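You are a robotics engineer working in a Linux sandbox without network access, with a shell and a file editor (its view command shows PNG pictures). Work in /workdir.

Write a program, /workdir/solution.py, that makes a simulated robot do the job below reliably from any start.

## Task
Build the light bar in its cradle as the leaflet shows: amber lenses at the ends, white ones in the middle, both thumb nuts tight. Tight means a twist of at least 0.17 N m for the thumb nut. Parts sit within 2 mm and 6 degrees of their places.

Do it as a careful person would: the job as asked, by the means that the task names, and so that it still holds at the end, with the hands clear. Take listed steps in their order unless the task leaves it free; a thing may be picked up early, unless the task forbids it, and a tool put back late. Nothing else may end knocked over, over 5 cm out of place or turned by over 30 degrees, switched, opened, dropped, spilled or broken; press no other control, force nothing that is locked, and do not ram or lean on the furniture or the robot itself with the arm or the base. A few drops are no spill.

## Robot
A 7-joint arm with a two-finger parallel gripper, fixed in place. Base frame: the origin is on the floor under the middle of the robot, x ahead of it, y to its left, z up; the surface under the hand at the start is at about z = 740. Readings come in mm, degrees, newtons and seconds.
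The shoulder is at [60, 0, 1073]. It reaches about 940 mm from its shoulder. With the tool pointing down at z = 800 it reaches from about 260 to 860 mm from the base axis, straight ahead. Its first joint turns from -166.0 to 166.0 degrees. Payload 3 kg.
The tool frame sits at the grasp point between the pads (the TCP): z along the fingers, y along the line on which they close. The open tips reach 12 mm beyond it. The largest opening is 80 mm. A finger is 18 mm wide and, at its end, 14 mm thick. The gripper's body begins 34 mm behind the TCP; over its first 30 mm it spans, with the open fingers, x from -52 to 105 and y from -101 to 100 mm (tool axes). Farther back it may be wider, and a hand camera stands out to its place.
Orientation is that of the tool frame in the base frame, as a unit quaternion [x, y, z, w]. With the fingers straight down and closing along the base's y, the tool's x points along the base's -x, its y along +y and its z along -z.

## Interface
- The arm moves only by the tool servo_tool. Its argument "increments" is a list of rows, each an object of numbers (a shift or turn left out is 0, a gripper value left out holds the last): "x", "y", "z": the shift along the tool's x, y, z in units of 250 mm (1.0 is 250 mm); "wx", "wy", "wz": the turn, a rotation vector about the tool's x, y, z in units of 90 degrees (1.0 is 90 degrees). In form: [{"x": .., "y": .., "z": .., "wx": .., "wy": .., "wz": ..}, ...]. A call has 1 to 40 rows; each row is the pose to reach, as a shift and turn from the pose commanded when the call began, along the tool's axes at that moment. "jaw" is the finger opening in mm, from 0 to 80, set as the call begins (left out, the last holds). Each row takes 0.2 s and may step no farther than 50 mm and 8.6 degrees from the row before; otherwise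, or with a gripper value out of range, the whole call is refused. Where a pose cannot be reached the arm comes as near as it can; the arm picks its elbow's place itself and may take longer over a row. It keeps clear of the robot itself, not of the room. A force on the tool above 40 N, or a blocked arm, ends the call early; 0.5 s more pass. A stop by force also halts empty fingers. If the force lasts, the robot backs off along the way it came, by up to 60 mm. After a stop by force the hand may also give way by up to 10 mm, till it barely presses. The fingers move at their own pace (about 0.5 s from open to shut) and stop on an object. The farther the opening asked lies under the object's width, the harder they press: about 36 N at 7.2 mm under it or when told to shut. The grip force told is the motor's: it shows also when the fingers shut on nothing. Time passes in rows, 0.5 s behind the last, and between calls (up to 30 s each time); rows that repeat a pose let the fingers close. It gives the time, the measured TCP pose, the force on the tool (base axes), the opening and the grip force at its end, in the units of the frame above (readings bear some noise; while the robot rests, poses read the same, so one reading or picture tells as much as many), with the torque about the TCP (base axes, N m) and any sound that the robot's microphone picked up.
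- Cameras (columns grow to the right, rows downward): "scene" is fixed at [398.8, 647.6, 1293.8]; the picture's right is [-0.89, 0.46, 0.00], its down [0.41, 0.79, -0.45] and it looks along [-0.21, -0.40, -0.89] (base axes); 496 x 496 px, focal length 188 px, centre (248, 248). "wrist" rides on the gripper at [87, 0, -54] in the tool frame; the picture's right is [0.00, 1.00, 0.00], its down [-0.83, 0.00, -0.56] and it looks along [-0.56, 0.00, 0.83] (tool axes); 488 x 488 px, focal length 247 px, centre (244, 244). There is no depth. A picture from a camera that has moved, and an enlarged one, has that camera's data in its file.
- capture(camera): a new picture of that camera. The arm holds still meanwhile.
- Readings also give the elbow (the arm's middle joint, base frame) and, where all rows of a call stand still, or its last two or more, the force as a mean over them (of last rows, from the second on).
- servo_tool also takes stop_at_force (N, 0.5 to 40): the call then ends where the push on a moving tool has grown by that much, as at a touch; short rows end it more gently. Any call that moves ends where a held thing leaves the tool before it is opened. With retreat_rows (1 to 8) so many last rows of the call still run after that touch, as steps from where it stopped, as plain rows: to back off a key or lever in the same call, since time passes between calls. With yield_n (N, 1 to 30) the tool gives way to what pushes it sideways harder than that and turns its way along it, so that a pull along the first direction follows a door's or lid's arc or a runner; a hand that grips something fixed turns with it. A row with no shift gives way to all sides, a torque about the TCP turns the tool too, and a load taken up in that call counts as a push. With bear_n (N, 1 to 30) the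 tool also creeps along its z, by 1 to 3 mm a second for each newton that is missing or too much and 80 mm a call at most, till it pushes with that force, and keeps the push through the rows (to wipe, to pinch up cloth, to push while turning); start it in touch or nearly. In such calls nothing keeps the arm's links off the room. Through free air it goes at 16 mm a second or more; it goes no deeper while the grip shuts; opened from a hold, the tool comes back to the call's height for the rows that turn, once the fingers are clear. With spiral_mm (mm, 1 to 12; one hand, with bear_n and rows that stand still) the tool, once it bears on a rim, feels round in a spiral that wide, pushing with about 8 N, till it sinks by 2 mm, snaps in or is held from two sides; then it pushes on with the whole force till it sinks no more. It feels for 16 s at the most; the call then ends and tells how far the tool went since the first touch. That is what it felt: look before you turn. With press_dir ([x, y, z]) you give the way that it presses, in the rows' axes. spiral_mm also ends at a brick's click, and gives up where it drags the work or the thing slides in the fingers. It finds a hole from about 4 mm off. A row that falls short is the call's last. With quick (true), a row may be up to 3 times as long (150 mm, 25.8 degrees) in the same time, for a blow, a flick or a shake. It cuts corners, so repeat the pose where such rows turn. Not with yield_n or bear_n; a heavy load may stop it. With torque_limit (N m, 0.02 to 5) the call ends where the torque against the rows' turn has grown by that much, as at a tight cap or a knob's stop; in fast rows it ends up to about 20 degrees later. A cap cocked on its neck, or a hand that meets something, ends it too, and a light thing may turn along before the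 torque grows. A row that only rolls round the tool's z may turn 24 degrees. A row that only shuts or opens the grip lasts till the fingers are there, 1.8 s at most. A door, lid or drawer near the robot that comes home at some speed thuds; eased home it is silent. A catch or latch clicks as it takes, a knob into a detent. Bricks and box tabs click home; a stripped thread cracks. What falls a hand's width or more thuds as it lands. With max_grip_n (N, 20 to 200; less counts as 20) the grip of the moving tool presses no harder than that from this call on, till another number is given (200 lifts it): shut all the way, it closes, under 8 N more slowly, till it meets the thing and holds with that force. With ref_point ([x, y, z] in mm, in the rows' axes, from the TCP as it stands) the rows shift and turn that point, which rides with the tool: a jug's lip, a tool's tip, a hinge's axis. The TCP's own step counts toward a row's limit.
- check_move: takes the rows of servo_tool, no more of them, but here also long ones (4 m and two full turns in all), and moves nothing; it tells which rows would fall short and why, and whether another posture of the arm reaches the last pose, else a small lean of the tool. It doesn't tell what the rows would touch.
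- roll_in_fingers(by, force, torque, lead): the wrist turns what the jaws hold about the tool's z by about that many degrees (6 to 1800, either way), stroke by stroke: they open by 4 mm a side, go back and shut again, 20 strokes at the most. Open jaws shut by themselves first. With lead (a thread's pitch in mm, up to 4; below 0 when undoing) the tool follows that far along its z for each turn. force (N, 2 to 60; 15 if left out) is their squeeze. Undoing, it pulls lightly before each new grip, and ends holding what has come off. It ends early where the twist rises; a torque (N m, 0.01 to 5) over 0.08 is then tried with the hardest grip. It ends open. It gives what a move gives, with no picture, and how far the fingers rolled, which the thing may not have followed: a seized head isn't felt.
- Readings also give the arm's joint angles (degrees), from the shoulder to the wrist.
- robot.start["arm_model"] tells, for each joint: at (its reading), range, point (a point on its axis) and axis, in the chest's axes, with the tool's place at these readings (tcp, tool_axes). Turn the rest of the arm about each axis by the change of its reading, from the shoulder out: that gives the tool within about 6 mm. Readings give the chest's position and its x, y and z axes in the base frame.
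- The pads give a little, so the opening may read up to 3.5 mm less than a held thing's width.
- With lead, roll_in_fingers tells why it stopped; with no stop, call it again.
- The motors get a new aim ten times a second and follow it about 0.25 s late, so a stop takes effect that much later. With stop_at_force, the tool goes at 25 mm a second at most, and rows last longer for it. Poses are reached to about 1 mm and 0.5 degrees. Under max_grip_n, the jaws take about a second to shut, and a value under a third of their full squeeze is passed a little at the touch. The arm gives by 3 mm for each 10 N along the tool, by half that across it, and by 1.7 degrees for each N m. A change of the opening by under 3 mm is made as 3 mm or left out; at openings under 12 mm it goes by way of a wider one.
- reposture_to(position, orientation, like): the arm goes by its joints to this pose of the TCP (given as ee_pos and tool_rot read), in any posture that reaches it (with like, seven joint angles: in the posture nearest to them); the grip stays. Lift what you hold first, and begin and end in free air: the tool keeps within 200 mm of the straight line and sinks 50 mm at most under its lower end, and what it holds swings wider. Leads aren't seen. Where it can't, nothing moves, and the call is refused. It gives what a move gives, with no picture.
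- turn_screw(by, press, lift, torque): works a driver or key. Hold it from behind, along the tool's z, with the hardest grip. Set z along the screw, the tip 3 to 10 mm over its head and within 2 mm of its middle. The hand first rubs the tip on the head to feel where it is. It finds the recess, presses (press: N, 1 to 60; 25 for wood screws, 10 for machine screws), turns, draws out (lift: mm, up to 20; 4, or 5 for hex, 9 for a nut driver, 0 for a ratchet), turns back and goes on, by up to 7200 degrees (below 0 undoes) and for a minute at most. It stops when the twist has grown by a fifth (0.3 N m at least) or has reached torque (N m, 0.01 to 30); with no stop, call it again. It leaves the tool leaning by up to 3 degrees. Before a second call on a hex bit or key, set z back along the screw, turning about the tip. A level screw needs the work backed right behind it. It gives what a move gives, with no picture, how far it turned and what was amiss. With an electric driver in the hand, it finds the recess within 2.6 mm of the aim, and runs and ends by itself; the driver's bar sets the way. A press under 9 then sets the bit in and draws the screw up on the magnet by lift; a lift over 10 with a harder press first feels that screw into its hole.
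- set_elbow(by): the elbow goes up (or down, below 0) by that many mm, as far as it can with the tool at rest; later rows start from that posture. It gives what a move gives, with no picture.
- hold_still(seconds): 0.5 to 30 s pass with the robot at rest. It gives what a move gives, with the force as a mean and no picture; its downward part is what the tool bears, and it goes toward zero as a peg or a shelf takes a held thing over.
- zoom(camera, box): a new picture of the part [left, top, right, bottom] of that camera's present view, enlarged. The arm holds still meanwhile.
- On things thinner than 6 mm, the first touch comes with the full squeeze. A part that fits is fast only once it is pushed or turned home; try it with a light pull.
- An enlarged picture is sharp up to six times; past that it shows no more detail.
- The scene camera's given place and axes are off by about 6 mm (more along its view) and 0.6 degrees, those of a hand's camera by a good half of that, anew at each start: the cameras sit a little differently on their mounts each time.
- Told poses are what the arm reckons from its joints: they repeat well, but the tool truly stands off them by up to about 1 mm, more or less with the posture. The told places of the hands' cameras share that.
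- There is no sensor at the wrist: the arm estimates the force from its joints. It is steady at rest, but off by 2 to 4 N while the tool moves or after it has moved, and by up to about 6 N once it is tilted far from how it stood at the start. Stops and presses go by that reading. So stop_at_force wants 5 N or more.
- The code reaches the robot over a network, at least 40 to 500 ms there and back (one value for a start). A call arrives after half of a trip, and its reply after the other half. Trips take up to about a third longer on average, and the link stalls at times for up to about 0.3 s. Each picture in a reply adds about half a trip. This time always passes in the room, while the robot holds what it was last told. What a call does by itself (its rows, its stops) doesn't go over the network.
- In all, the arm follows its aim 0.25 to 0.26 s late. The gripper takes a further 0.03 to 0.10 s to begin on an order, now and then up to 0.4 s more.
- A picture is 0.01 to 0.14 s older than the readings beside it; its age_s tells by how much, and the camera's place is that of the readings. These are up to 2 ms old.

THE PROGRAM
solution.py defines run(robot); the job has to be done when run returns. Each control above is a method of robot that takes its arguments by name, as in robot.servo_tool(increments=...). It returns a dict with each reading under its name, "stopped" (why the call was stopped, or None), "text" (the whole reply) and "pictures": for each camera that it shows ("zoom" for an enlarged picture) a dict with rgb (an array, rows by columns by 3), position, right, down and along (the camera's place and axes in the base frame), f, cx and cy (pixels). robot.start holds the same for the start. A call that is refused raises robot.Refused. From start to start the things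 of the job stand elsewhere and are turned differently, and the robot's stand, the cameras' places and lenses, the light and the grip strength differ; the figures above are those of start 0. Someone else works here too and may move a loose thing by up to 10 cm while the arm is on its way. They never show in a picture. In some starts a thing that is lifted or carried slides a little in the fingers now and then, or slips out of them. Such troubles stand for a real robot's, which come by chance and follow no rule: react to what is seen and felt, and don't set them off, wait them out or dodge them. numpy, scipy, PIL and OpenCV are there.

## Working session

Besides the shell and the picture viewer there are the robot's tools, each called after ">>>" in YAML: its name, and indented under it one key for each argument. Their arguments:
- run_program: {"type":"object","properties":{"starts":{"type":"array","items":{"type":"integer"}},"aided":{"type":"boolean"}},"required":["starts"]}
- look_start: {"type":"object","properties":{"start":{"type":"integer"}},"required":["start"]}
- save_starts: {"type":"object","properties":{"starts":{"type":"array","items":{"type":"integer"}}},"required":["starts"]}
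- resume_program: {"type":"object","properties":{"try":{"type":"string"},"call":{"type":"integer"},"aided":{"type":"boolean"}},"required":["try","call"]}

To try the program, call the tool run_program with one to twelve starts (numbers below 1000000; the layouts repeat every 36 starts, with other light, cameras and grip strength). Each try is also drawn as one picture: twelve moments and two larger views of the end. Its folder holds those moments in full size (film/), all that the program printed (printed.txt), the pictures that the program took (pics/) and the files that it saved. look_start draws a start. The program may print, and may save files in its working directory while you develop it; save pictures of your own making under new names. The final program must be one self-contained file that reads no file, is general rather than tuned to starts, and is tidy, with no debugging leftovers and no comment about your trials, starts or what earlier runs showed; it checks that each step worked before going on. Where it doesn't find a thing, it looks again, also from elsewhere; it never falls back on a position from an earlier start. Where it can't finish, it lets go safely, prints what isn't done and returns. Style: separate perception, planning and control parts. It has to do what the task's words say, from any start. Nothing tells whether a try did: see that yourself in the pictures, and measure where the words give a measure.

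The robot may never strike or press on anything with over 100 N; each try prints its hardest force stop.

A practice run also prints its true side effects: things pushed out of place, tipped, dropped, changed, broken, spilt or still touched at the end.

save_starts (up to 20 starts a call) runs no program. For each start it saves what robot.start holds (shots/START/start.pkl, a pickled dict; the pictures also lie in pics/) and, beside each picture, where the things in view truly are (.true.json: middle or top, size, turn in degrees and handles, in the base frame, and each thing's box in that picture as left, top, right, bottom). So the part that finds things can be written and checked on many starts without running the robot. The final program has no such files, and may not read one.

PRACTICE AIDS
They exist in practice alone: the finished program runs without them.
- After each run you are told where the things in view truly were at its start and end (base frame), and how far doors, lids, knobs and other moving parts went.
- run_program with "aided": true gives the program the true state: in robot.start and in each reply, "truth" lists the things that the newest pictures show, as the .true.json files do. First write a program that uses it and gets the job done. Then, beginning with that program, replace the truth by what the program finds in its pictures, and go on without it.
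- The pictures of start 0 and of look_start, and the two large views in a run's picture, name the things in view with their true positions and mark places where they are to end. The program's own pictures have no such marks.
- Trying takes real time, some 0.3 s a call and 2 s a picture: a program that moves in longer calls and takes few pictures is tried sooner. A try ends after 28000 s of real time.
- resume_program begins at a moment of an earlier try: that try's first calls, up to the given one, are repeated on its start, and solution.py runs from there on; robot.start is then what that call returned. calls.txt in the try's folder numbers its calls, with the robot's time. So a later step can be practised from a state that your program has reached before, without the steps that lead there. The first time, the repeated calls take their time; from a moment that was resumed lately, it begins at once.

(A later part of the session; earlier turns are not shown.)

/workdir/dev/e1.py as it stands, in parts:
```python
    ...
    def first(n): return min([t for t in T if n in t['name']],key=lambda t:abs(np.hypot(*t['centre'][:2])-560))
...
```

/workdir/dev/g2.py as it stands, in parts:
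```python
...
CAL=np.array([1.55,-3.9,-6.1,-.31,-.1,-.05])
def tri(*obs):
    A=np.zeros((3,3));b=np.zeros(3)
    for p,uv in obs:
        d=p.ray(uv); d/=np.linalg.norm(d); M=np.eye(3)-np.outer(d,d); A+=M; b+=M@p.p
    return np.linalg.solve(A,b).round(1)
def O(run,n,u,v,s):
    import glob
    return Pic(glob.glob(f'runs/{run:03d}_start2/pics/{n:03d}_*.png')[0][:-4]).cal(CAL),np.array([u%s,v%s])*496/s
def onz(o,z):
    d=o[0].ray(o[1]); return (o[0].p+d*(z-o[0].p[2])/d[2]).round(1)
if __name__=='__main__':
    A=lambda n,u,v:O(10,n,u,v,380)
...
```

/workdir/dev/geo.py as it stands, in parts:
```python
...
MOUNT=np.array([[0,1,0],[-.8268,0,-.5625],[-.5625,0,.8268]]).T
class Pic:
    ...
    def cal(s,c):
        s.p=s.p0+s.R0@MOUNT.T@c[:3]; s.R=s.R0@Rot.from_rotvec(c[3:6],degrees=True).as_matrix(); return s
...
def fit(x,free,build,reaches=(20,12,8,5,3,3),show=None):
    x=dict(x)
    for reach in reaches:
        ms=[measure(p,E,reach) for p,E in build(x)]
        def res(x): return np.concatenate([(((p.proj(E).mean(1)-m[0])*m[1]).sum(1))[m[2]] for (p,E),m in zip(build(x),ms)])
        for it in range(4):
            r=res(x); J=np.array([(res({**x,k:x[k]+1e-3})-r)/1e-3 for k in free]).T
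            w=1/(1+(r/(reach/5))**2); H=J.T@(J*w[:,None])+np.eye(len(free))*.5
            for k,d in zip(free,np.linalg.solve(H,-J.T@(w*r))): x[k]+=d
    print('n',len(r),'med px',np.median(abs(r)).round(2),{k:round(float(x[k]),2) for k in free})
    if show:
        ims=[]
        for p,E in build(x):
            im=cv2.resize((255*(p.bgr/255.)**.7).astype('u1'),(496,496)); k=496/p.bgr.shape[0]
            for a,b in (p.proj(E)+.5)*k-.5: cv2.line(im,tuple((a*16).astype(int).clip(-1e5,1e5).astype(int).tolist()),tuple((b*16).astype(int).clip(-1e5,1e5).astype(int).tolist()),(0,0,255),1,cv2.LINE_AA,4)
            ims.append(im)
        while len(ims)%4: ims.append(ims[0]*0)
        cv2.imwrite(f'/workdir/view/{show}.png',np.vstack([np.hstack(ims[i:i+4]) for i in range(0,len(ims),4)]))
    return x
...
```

View /workdir/view/a.png

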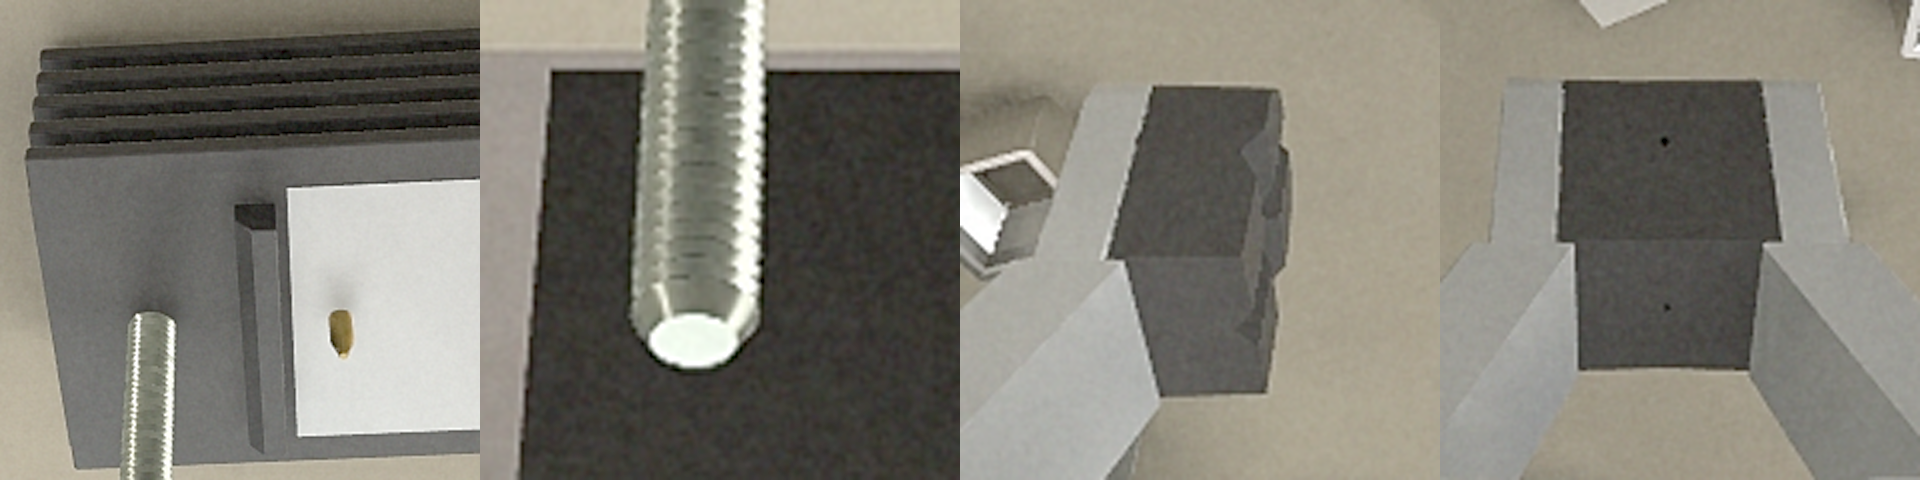

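```bash
cd /workdir; mkdir -p src; cat > src/00_head.py <<'E'
"""Build the four-spot light bar in its cradle.

Units are mm, degrees and newtons. A pose is a 4 x 4 matrix. A part's frame sits in the
middle of its underside, with x along the finished bar and z up.
"""
import itertools
from dataclasses import dataclass, field

import cv2
import numpy as np
from scipy import ndimage
from scipy.spatial.transform import Rotation

TABLE_Z = 740.0


class Trouble(Exception):
    """A step did not work; it may be tried again."""


# ======================================================================================
# Geometry
# ======================================================================================

def rotation(vector):
    """Rotation matrix of a rotation vector in degrees."""
    return cv2.Rodrigues(np.radians(np.asarray(vector, float)))[0]


def pose(x=0.0, y=0.0, z=0.0, roll=0.0, pitch=0.0, yaw=0.0):
    """Pose from a shift and a rotation vector."""
    result = np.eye(4)
    result[:3, :3] = rotation([roll, pitch, yaw])
    result[:3, 3] = x, y, z
    return result


def twist(frame):
    """The six numbers from which pose() would build this frame."""
    return np.r_[frame[:3, 3], Rotation.from_matrix(frame[:3, :3]).as_rotvec(degrees=True)]


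def inverse(frame):
    return np.linalg.inv(frame)


def transform(frame, points):
    return np.asarray(points, float) @ frame[:3, :3].T + frame[:3, 3]


def wrap(angle, period=360.0):
    return (angle + period / 2) % period - period / 2


def heading(frame):
    """Turn about the vertical, read from the y axis so that it suits parts and the tool."""
    return float(np.degrees(np.arctan2(-frame[0, 1], frame[1, 1])))


def lean(frame):
    """Angle between the frame's z axis and straight up."""
    return float(np.degrees(np.arccos(np.clip(frame[2, 2], -1, 1))))


def gap(first, second):
    """Level distance between two frames."""
    return float(np.linalg.norm(first[:2, 3] - second[:2, 3]))


def raised(frame, height):
    return pose(z=height) @ frame


def unit(vectors):
    return vectors / (np.linalg.norm(vectors, axis=-1, keepdims=True) + 1e-12)

E
cat > src/10_shape.py <<'E'

class Shape:
    """What a camera can see of a body: short edge pieces, round sides, and opaque faces."""

    def __init__(self, piece=9.0):
        self.piece = piece
        self.edges = np.zeros((0, 2, 3))
        self.faces = np.zeros((0, 4, 3))
        self.rods = []

    def line(self, start, end, margin=1.0):
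        start, end = np.array(start, float), np.array(end, float)
        length = np.linalg.norm(end - start)
        if length >= 2 * margin + 2:
            count = max(1, round((length - 2 * margin) / self.piece))
            stops = np.linspace(margin, length - margin, count + 1)
            points = start + np.outer(stops / length, end - start)
            self.edges = np.r_[self.edges, np.stack([points[:-1], points[1:]], 1)]
        return self

    def loft(self, *rings, rounded=0.0, opaque=True):
        """Join level rectangles (x0, x1, y0, y1, z); rounded corners show no edge."""
        loops = np.array([[(x0, y0, z), (x1, y0, z), (x1, y1, z), (x0, y1, z)]
                          for x0, x1, y0, y1, z in rings], float)
        for loop, side in itertools.product(loops, range(4)):
            self.line(loop[side - 1], loop[side], 1.0 + rounded)
        if not rounded:
            for start, end in zip(loops[:-1].reshape(-1, 3), loops[1:].reshape(-1, 3)):
                if start[2] != end[2]:
                    self.line(start, end)
        return self._skin(loops) if opaque else self

    def solid(self, *rings, rounded=0.0):
        """A loft that is closed at both ends."""
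        return self.loft(*rings, rounded=rounded).panel(rings[0]).panel(rings[-1])

    def panel(self, ring):
        x0, x1, y0, y1, z = ring
        self.faces = np.r_[self.faces, [[(x0, y0, z), (x1, y0, z), (x1, y1, z), (x0, y1, z)]]]
        return self

    def circle(self, radius, z, x=0.0, y=0.0, count=8):
        angles = np.arange(count) * 2 * np.pi / count
        outward = np.c_[np.cos(angles), np.sin(angles), 0 * angles]
        along = np.cross([0, 0, 1], outward) * np.sqrt(0.14 * radius)
        middles = outward * (radius - 0.02) + [x, y, z]
        self.edges = np.r_[self.edges, np.stack([middles - along, middles + along], 1)]
        return self

    def rod(self, radius, bottom, top, x=0.0, y=0.0):
        self.rods.append((radius, bottom, top, x, y))
        angles = np.arange(12) * np.pi / 6
        loop = 0.97 * radius * np.c_[np.cos(angles), np.sin(angles), 0 * angles]
        return self._skin(np.array([loop + [x, y, bottom], loop + [x, y, top]]))

    def _skin(self, loops):
        turned = np.roll(loops, 1, axis=1)
        quads = np.stack([loops[:-1], turned[:-1], turned[1:], loops[1:]], 2)
        self.faces = np.r_[self.faces, quads.reshape(-1, 4, 3)]
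        return self

    def edges_from(self, eye):
        """All edge pieces, with the outlines of the round sides as seen from this point."""
        outlines = Shape(self.piece)
        for radius, bottom, top, x, y in self.rods:
            towards = np.arctan2(eye[1] - y, eye[0] - x)
            distance = np.hypot(eye[0] - x, eye[1] - y)
            for side in (-1, 1) if distance > 2 * radius else ():
                angle = towards + side * np.arccos(radius / distance)
                foot = x + radius * np.cos(angle), y + radius * np.sin(angle)
                outlines.line((*foot, bottom), (*foot, top))
        return np.r_[self.edges, outlines.edges]


def ring(half_x, half_y, z, x=0.0):
    return x - half_x, x + half_x, -half_y, half_y, z


def hidden(points, eye, faces):
    """Which of the points have one of the (flat, convex) faces between them and the eye."""
    if not len(faces):
        return np.zeros(len(points), bool)
    rays, corners = points - eye, faces - eye
    normals = unit(np.cross(corners[:, 2] - corners[:, 0], corners[:, 3] - corners[:, 1]))
    depths = np.einsum("fk,fk->f", normals, corners[:, 0])
    behind = (rays @ normals.T - depths) * np.sign(depths) > 0.05
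    walls = np.cross(corners, np.roll(corners, -1, axis=1)) * np.sign(depths)[:, None, None]
    inside = (rays @ walls.reshape(-1, 3).T).reshape(len(points), len(faces), 4).min(2) > 0
    return (behind & inside).any(1)

E
cat > dev/g3.py <<'E'
import sys; sys.path.insert(0,'dev')
from geo import *
from g2 import CAL
exec(open('src/00_head.py').read()); exec(open('src/10_shape.py').read())
import glob
def PP(run,ns): return [Pic(glob.glob(f'runs/{run:03d}_start2/pics/{n:03d}_*.png')[0][:-4]).cal(CAL) for n in ns]
def solve(name,pics,mk,dims,P,free,reaches=(8,5,4,3,2,2),per=True,z=True):
    x=dict(dims); x.update(X=P[0],Y=P[1],Z=P[2],A=P[3]); ex=[]
    for i in range(len(pics)):
        for k in 'xyza':
            x[f'{k}{i}_']=0
            if i: ex.append(f'{k}{i}_')
    vis={}; cache={}
    def build(x):
        key=tuple(x[k] for k in dims)
        if key not in cache: cache[key]=mk(**{k:x[k] for k in dims})
        s=cache[key]; out=[]
        for i,p in enumerate(pics):
            T=pose(x['X']+x[f'x{i}_'],x['Y']+x[f'y{i}_'],x['Z']+x[f'z{i}_'],yaw=x['A']+x[f'a{i}_']); eye=transform(inverse(T),p.p); E=s.edges_from(eye)
            if i not in vis or len(vis[i])!=len(E): vis[i]=~hidden(E.reshape(-1,3),eye,s.faces).reshape(-1,2).any(1)&(((transform(T,E)-p.p)@p.R)[...,2].min(1)>20)
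            out.append((p,transform(T,E[vis[i]])))
        return out
    print(name)
    x=fit(x,['X','Y','A']+['Z']*z,build,(12,8,5)); x=fit(x,['X','Y','A']+['Z']*z+free,build,reaches[:3]); vis.clear()
    x=fit(x,['X','Y','A']+['Z']*z+free+(ex if per else []),build,reaches[2:],show=name)
def cradle(px,py,pz,gx,gy,gz,w,c,ch,l):
    s=Shape(17).solid(ring(px,py,0),ring(px,py,pz))
    for e in (-1,1):
        s.solid((e*gx,e*(gx+w),-gy-w,gy+w,pz),(e*gx,e*(gx+w),-gy-w,gy+w,gz-ch),(e*(gx+c),e*(gx+w),-gy-w,gy+w,gz))
        for d in (-1,1): s.solid((e*l,e*gx,d*gy,d*(gy+w),pz),(e*l,e*gx,d*gy,d*(gy+w),gz-ch),(e*l,e*gx,d*(gy+c),d*(gy+w),gz))
    return s
def sink(h,wx,wy,wz,sx,sr,sh,tr,pd):
    s=Shape(17).solid(ring(150,28,0),ring(150,28,h)).loft(ring(wx,wy,wz))
    for e in (-1,1):
        s.rod(sr,h+2,70,e*sx).circle(tr,sh,e*sx)
    return s
def cover(hx,hr,w,a,b,t,hy):
    s=Shape(17).solid(ring(150,hy,37-t),ring(150,hy,37))
    s=Shape(17).loft(ring(150,hy,37)).panel(ring(150,hy,37))
    for e in (-1,1):
        s.circle(hr,37,e*hx).loft(ring(w,w,37,e*a)).loft(ring(w,w,37,e*b)).line((-150,e*hy,0),(150,e*hy,0))
        s.line((e*150,-24,37-t),(e*150,24,37-t))
        for d in (-1,1): s.line((e*150,d*hy,0),(e*150,d*hy,37)).line((e*150,d*(hy-t),0),(e*150,d*(hy-t),33))
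    return s
def nut(r,rt,h,rb): return Shape().rod(r,0,h-.5).circle(r,.5,count=24).circle(rt,h,count=24).circle(rb,h,count=12)
def lens(h,c,b,r1,r2,r3,r4): return Shape().solid(ring(21,21,b),ring(21,21,h-c),ring(21-c,21-c,h),rounded=2).circle(r1,h,count=16).circle(r2,h,count=16).circle(r3,h,count=16).circle(r4,h,count=16)
def block(h,c,ho,hc): return Shape().solid(ring(11,24,0),ring(11,24,h-c),ring(11-c,24-c,h),rounded=4).loft(ring(ho,ho,h),rounded=1)
def refl(h,i,i2,h2,o,oh,h3): return Shape().loft(ring(21,21,0),ring(21,21,h),ring(i,i,h),ring(i2,i2,h2),ring(i2,i2,h3),ring(o,o,oh),ring(o,o,0),rounded=2)
if __name__=='__main__':
    w=sys.argv[1:]
    if 'cr' in w: solve('cr',PP(10,[7,9,12,15,17,20,23]),cradle,dict(px=175,py=42,pz=5,gx=150.5,gy=28.5,gz=18,w=10,c=4.2,ch=4.2,l=120),(462,51,740.7,90),'px py pz gx gy gz w c ch l'.split())
    if 'hs' in w: solve('hs',PP(10,[47,4])+PP(8,[5,7,10,12,29,37]),sink,dict(h=23.5,wx=118.5,wy=22.3,wz=24.3,sx=137,sr=3,sh=73,tr=2,pd=1),(332,56,741,93.4),'h wx wy wz sx sr sh tr'.split())
    if 'cv' in w: solve('cv',PP(10,[25,28,30,32]),cover,dict(hx=137,hr=3.6,w=18,a=44,b=97,t=3,hy=28),(585,75.5,741,85.6),'hx hr w a b t hy'.split())
    if 'nut' in w: solve('nut',PP(10,[35,38,40]),nut,dict(r=12,rt=11.5,h=12,rb=4.4),(533.9,-202.6,740.7,0),'r rt h rb'.split(),per=False)
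    if 'lens' in w: solve('lens',PP(7,[21,23,26,28]),lens,dict(h=12.6,c=1,b=5,r1=17,r2=15.5,r3=4.5,r4=3),(473,-337,740.3,133),'h c b r1 r2 r3 r4'.split(),per=False,z=False)
    if 'blk' in w: solve('blk',PP(7,[44,46,49,51]),block,dict(h=35,c=2,ho=4.8,hc=1.5),(595,-225,740.4,-5),'h c ho'.split(),per=False)
    if 'rf' in w: solve('rf',PP(7,[66,68,71,73]),refl,dict(h=17,i=18.7,i2=17.5,h2=15,o=12.3,oh=2,h3=11),(443,340,740.2,14),'h i i2 h2 o oh h3'.split(),per=False)
E
for k in cr hs cv nut lens blk rf; do python3 dev/g3.py $k 2>&1 | tail -1 | cut -c1-520; done
python3 -c "
import cv2,numpy as np
cv2.imwrite('view/a.png',np.vstack([cv2.imread(f'view/{n}.png') for n in ('lens','blk','rf')]))
cv2.imwrite('view/b.png',np.vstack([cv2.imread(f'view/{n}.png')[:496] for n in ('cr','hs','cv')]))"
```

```text
n 560 med px 0.16 {'X': 462.33, 'Y': 49.44, 'A': 89.98, 'Z': 737.08, 'px': 174.44, 'py': 41.55, 'pz': 8.96, 'gx': 150.17, 'gy': 28.37, 'gz': 21.05, 'w': 9.91, 'c': 3.48, 'ch': 5.02, 'l': 120.31, 'x1_': -0.2, 'y1_': 0.75, 'z1_': -0.07, 'a1_': -0.04, 'x2_': -0.45, 'y2_': 0.62, 'z2_': 0.21, 'a2_': -0.04, 'x3_': -0.68, 'y3_': 0.58, 'z3_': 0.61, 'a3_': -0.0, 'x4_': 0.03, 'y4_': -0.03, 'z4_': 0.24, 'a4_': -0.02, 'x5_': -0.3, 'y5_': 0.31, 'z5_': 0.1, 'a5_': 0.04, 'x6_': -0.66, 'y6_': -0.01, 'z6_': 0.26, 'a6_': 0.01}
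ValueError: operands could not be broadcast together with shapes (118,2) (120,2) 
n 233 med px 0.11 {'X': 586.05, 'Y': 74.45, 'A': 85.51, 'Z': 740.44, 'hx': 137.06, 'hr': 3.7, 'w': 17.96, 'a': 44.8, 'b': 97.07, 't': 3.16, 'hy': 27.93, 'x1_': -0.6, 'y1_': 0.34, 'z1_': 0.17, 'a1_': -0.05, 'x2_': -0.43, 'y2_': 0.04, 'z2_': 0.99, 'a2_': -0.07, 'x3_': -0.61, 'y3_': 0.31, 'z3_': 0.43, 'a3_': -0.02}
n 144 med px 0.21 {'X': 534.18, 'Y': -202.94, 'A': 0.27, 'Z': 740.35, 'r': 11.92, 'rt': 11.45, 'h': 12.05, 'rb': 4.37}
n 394 med px 0.38 {'X': 473.25, 'Y': -337.24, 'A': 133.01, 'h': 12.88, 'c': 0.79, 'b': 4.63, 'r1': 16.36, 'r2': 14.86, 'r3': 4.39, 'r4': 2.89}
n 83 med px 0.42 {'X': 595.41, 'Y': -225.26, 'A': -4.56, 'Z': 740.25, 'h': 35.11, 'c': 0.94, 'ho': 4.96}
n 232 med px 0.24 {'X': 442.97, 'Y': 340.11, 'A': 14.37, 'Z': 740.4, 'h': 17.07, 'i': 18.44, 'i2': 17.54, 'h2': 16.03, 'o': 12.41, 'oh': 1.0, 'h3': 11.59}[ WARN:0@0.148] global loadsave.cpp:275 findDecoder imread_('view/hs.png'): can't open/read file: check file path/integrity
Traceback (most recent call last):
  File "<string>", line 4, in <module>
    cv2.imwrite('view/b.png',np.vstack([cv2.imread(f'view/{n}.png')[:496] for n in ('cr','hs','cv')]))
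                                        ~~~~~~~~~~~~~~~~~~~~~~~~~~~^^^^^^
TypeError: 'NoneType' object is not subscriptable
```

View /workdir/view/a.png

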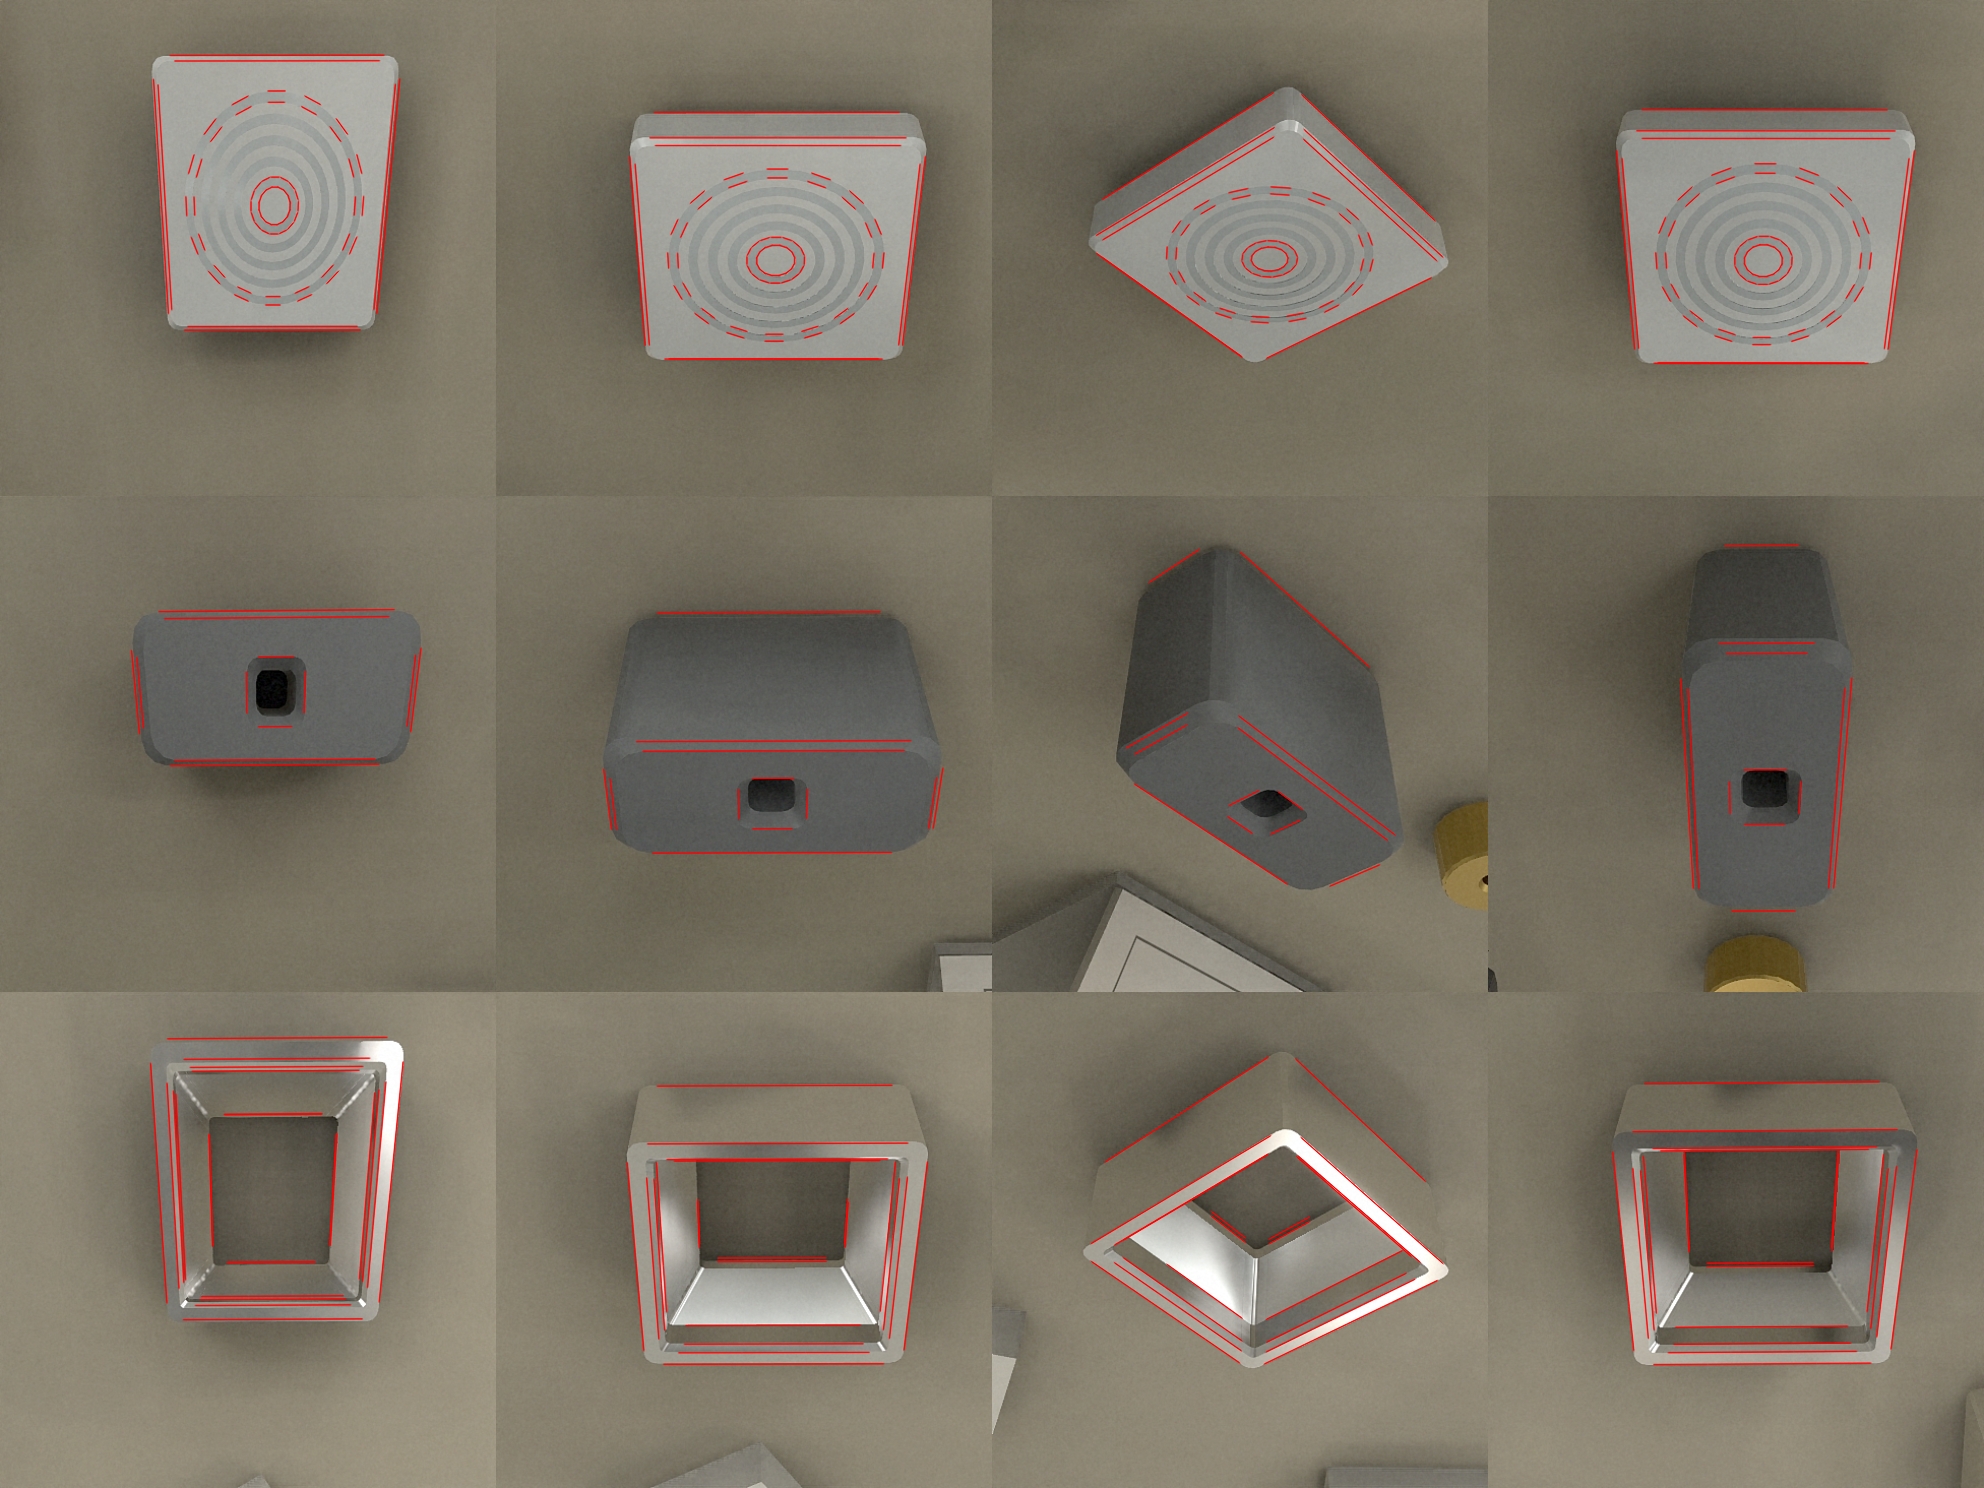

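View /workdir/view/b.png

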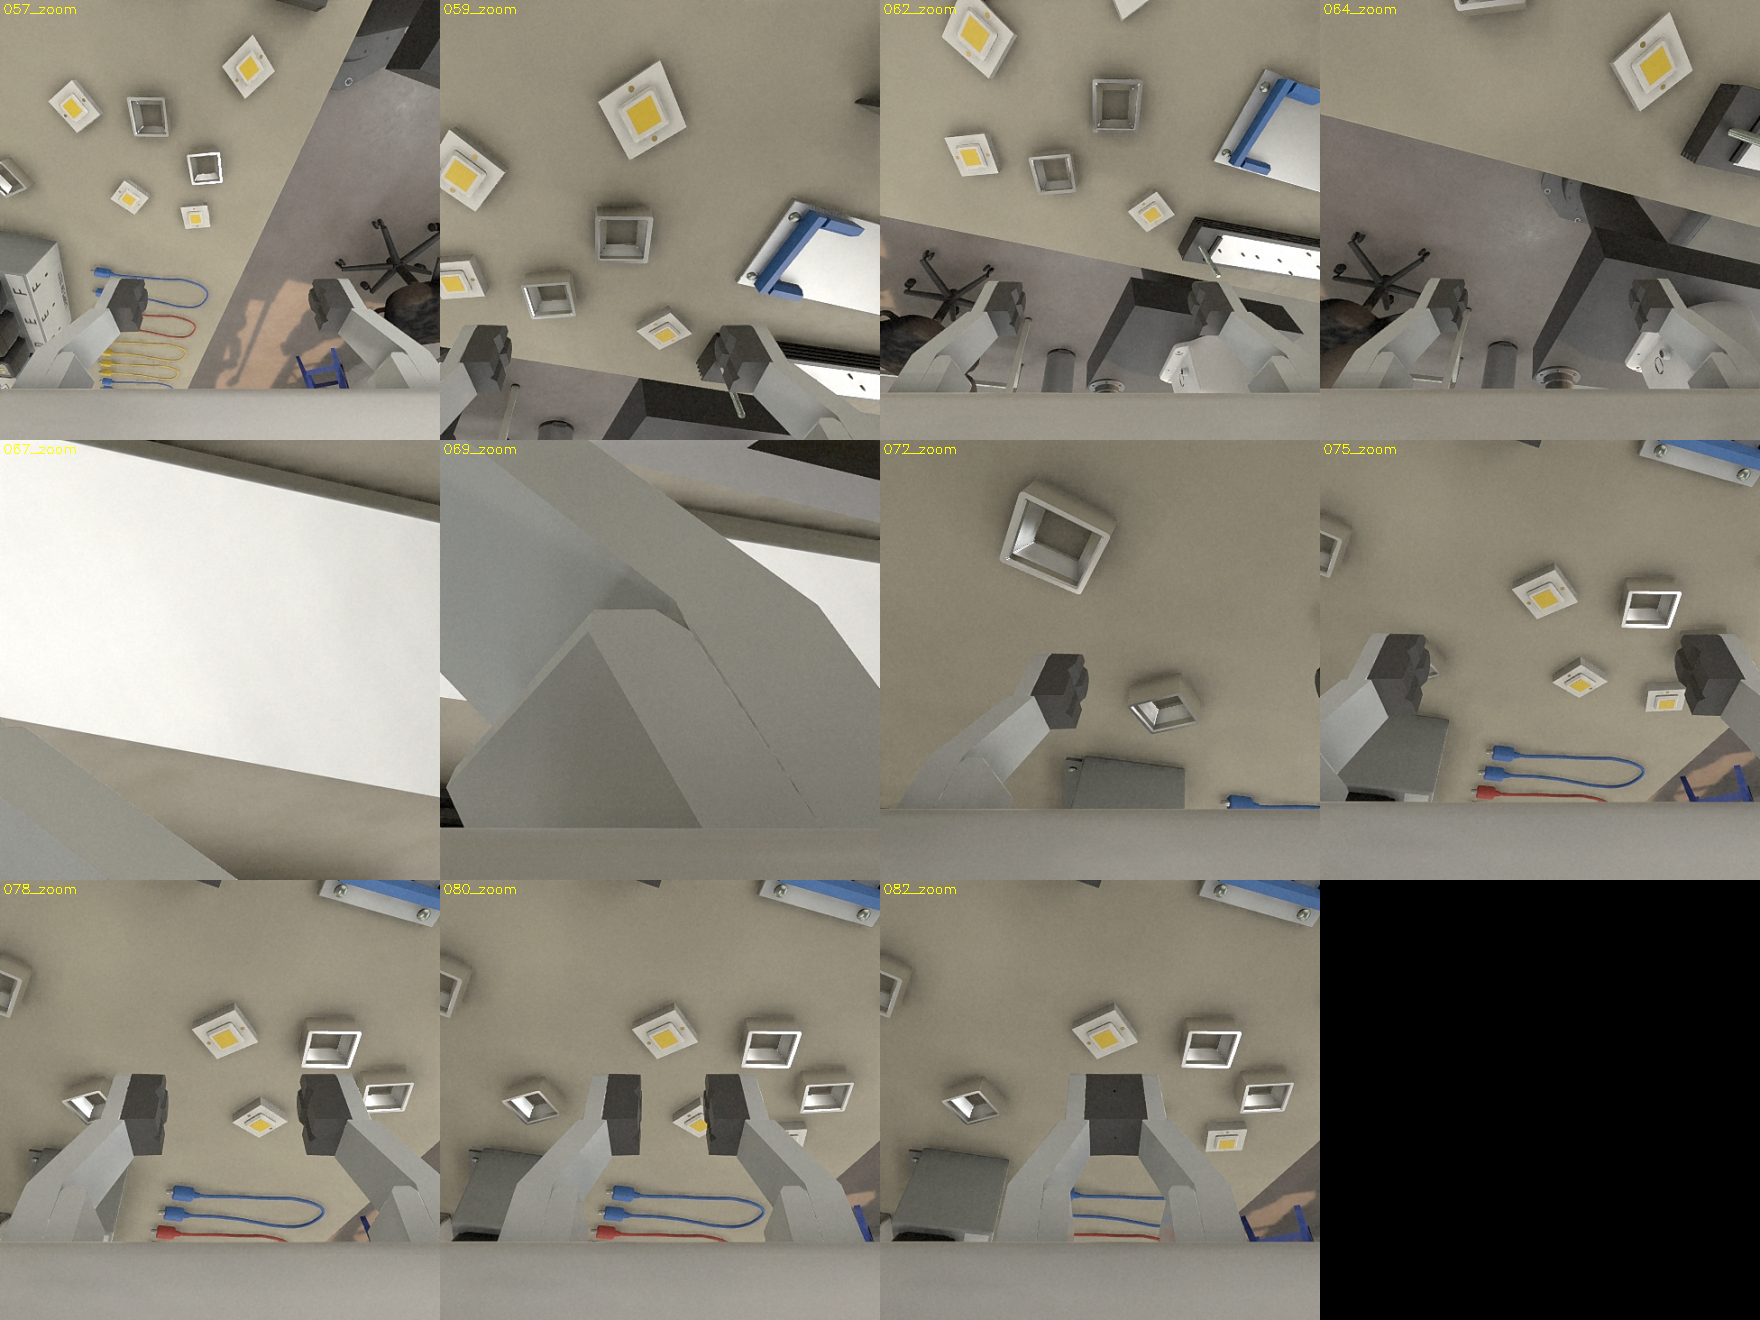

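```bash
cd /workdir; sed -i "s/for k in free})$/for k in free if k[-1]!='_'})/" dev/geo.py
cat > dev/g4.py <<'E'
import sys; sys.path.insert(0,'dev')
from g3 import *
def sink(h,wx,wy,wz,sx,sr,sh,tr):
    s=Shape(17).solid(ring(150,28,0),ring(150,28,h),rounded=1).loft(ring(wx,wy,wz),rounded=2)
    for e in (-1,1):
        s.rod(sr,27,70,e*sx).circle(tr,sh,e*sx)
    return s
def block(hx,hy,h,c,ho,c2,hi,hz): return Shape().solid(ring(hx,hy,0),ring(hx,hy,h-c2),ring(hx-c,hy-c,h),rounded=4).loft(ring(ho,ho,h),rounded=1)
def refl(w,h,i,i2,h2,o,oh,h3): return Shape().loft(ring(w,w,0),ring(w,w,h),ring(i,i,h),ring(i2,i2,h2),ring(i2,i2,h3),ring(o,o,oh),ring(o,o,0),rounded=2.5)
solve('cr',PP(10,[7,9,12,15,17,20,23]),cradle,dict(px=175,py=41.6,pz=6,gx=150.5,gy=28.5,gz=18,w=10,c=3.5,ch=5,l=120.5),(462,49.5,740.3,90),'px py pz gx gy w c ch l'.split(),reaches=(4,3,3,2,2))
solve('hs',PP(10,[47,4])+PP(8,[5,7,10,12,29,37]),sink,dict(h=23.5,wx=118.5,wy=22.3,wz=24.3,sx=137,sr=3,sh=73,tr=2),(331.5,56,740.5,93.4),'h wx wy wz sx sr sh tr'.split())
solve('blk',PP(7,[44,46,49,51]),block,dict(hx=10.8,hy=23.6,h=35,c=1,ho=4.8,c2=1.5,hi=3.3,hz=33),(595.3,-225.2,740.4,-4.6),'hx hy h c ho c2'.split(),per=False,z=False)
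solve('rf',PP(7,[66,68,71,73]),refl,dict(w=21,h=16.8,i=18.5,i2=17.3,h2=14.5,o=12.3,oh=1.8,h3=11.5),(443,340,740.2,14.4),'w h i i2 h2 o oh h3'.split(),per=False,z=False,reaches=(5,4,4,3,2,2))
ims=[cv2.imread(f'view/{n}.png')[:496] for n in ('hs','blk','rf')]
cv2.imwrite('view/a.png',np.vstack([ims[0],ims[1][40:430],ims[2][30:400]]))
from g2 import *
p=PP(8,[82])[0]; T=np.eye(4); T[:3,:3]=p.R0@MOUNT.T; T[:3,3]=p.p0-T[:3,:3]@[86.6,0,-52.8]
def tool(n):
    p=PP(8,[n])[0]; T=np.eye(4); T[:3,:3]=p.R0@MOUNT.T; T[:3,3]=p.p0-T[:3,:3]@[86.6,0,-52.8]
    p.p=transform(inverse(T),p.p); p.R=T[:3,:3].T@p.R; return p
a,b=tool(78),tool(82)
A=lambda u,v:(a,np.array([90+(u-960+.5)*140/480-.5,190+(v+.5)*140/480-.5])); B=lambda u,v:(b,np.array([190+(u-1440+.5)*150/480-.5,190+(v+.5)*150/480-.5]))
a.p[1]+=21
for nm,o in dict(tip_out=(A(1087,88),B(1505,81)),tip_mid=(A(1153,87),B(1563,81)),top_mid=(A(1109,258),B(1558,240)),top_out=(A(1035,258),B(1490,240)),back=(A(1159,396),B(1579,370))).items(): print(nm,tri(*o))
E
python3 dev/g4.py | awk '/^n /{l=$0;c++; if(c%3==0)print l; next}{print}'
```

```text
cr
n 554 med px 0.16 {'X': 462.28, 'Y': 49.45, 'A': 89.98, 'Z': 740.28, 'px': 174.15, 'py': 41.46, 'pz': 6.19, 'gx': 150.06, 'gy': 28.33, 'w': 9.91, 'c': 3.48, 'ch': 4.99, 'l': 120.21}
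hs
n 328 med px 0.12 {'X': 332.72, 'Y': 55.0, 'A': 93.44, 'Z': 738.96, 'h': 24.65, 'wx': 118.9, 'wy': 22.13, 'wz': 25.28, 'sx': 136.82, 'sr': 2.92, 'sh': 74.18, 'tr': 2.04}
blk
n 83 med px 0.35 {'X': 595.32, 'Y': -225.34, 'A': -4.55, 'hx': 10.88, 'hy': 23.6, 'h': 35.04, 'c': 0.83, 'ho': 4.97, 'c2': 0.72}
rf
n 221 med px 0.21 {'X': 442.98, 'Y': 340.11, 'A': 14.36, 'w': 21.0, 'h': 17.26, 'i': 18.45, 'i2': 17.53, 'h2': 16.27, 'o': 12.42, 'oh': 1.2, 'h3': 11.81}
tip_out [ 13.6 -12.5   5.1]
tip_mid [12.6 -8.   6. ]
top_mid [12.5 -7.8 -8.2]
top_out [ 12.7 -12.6  -8.4]
back [-2.8 -6.6 -9. ]
```

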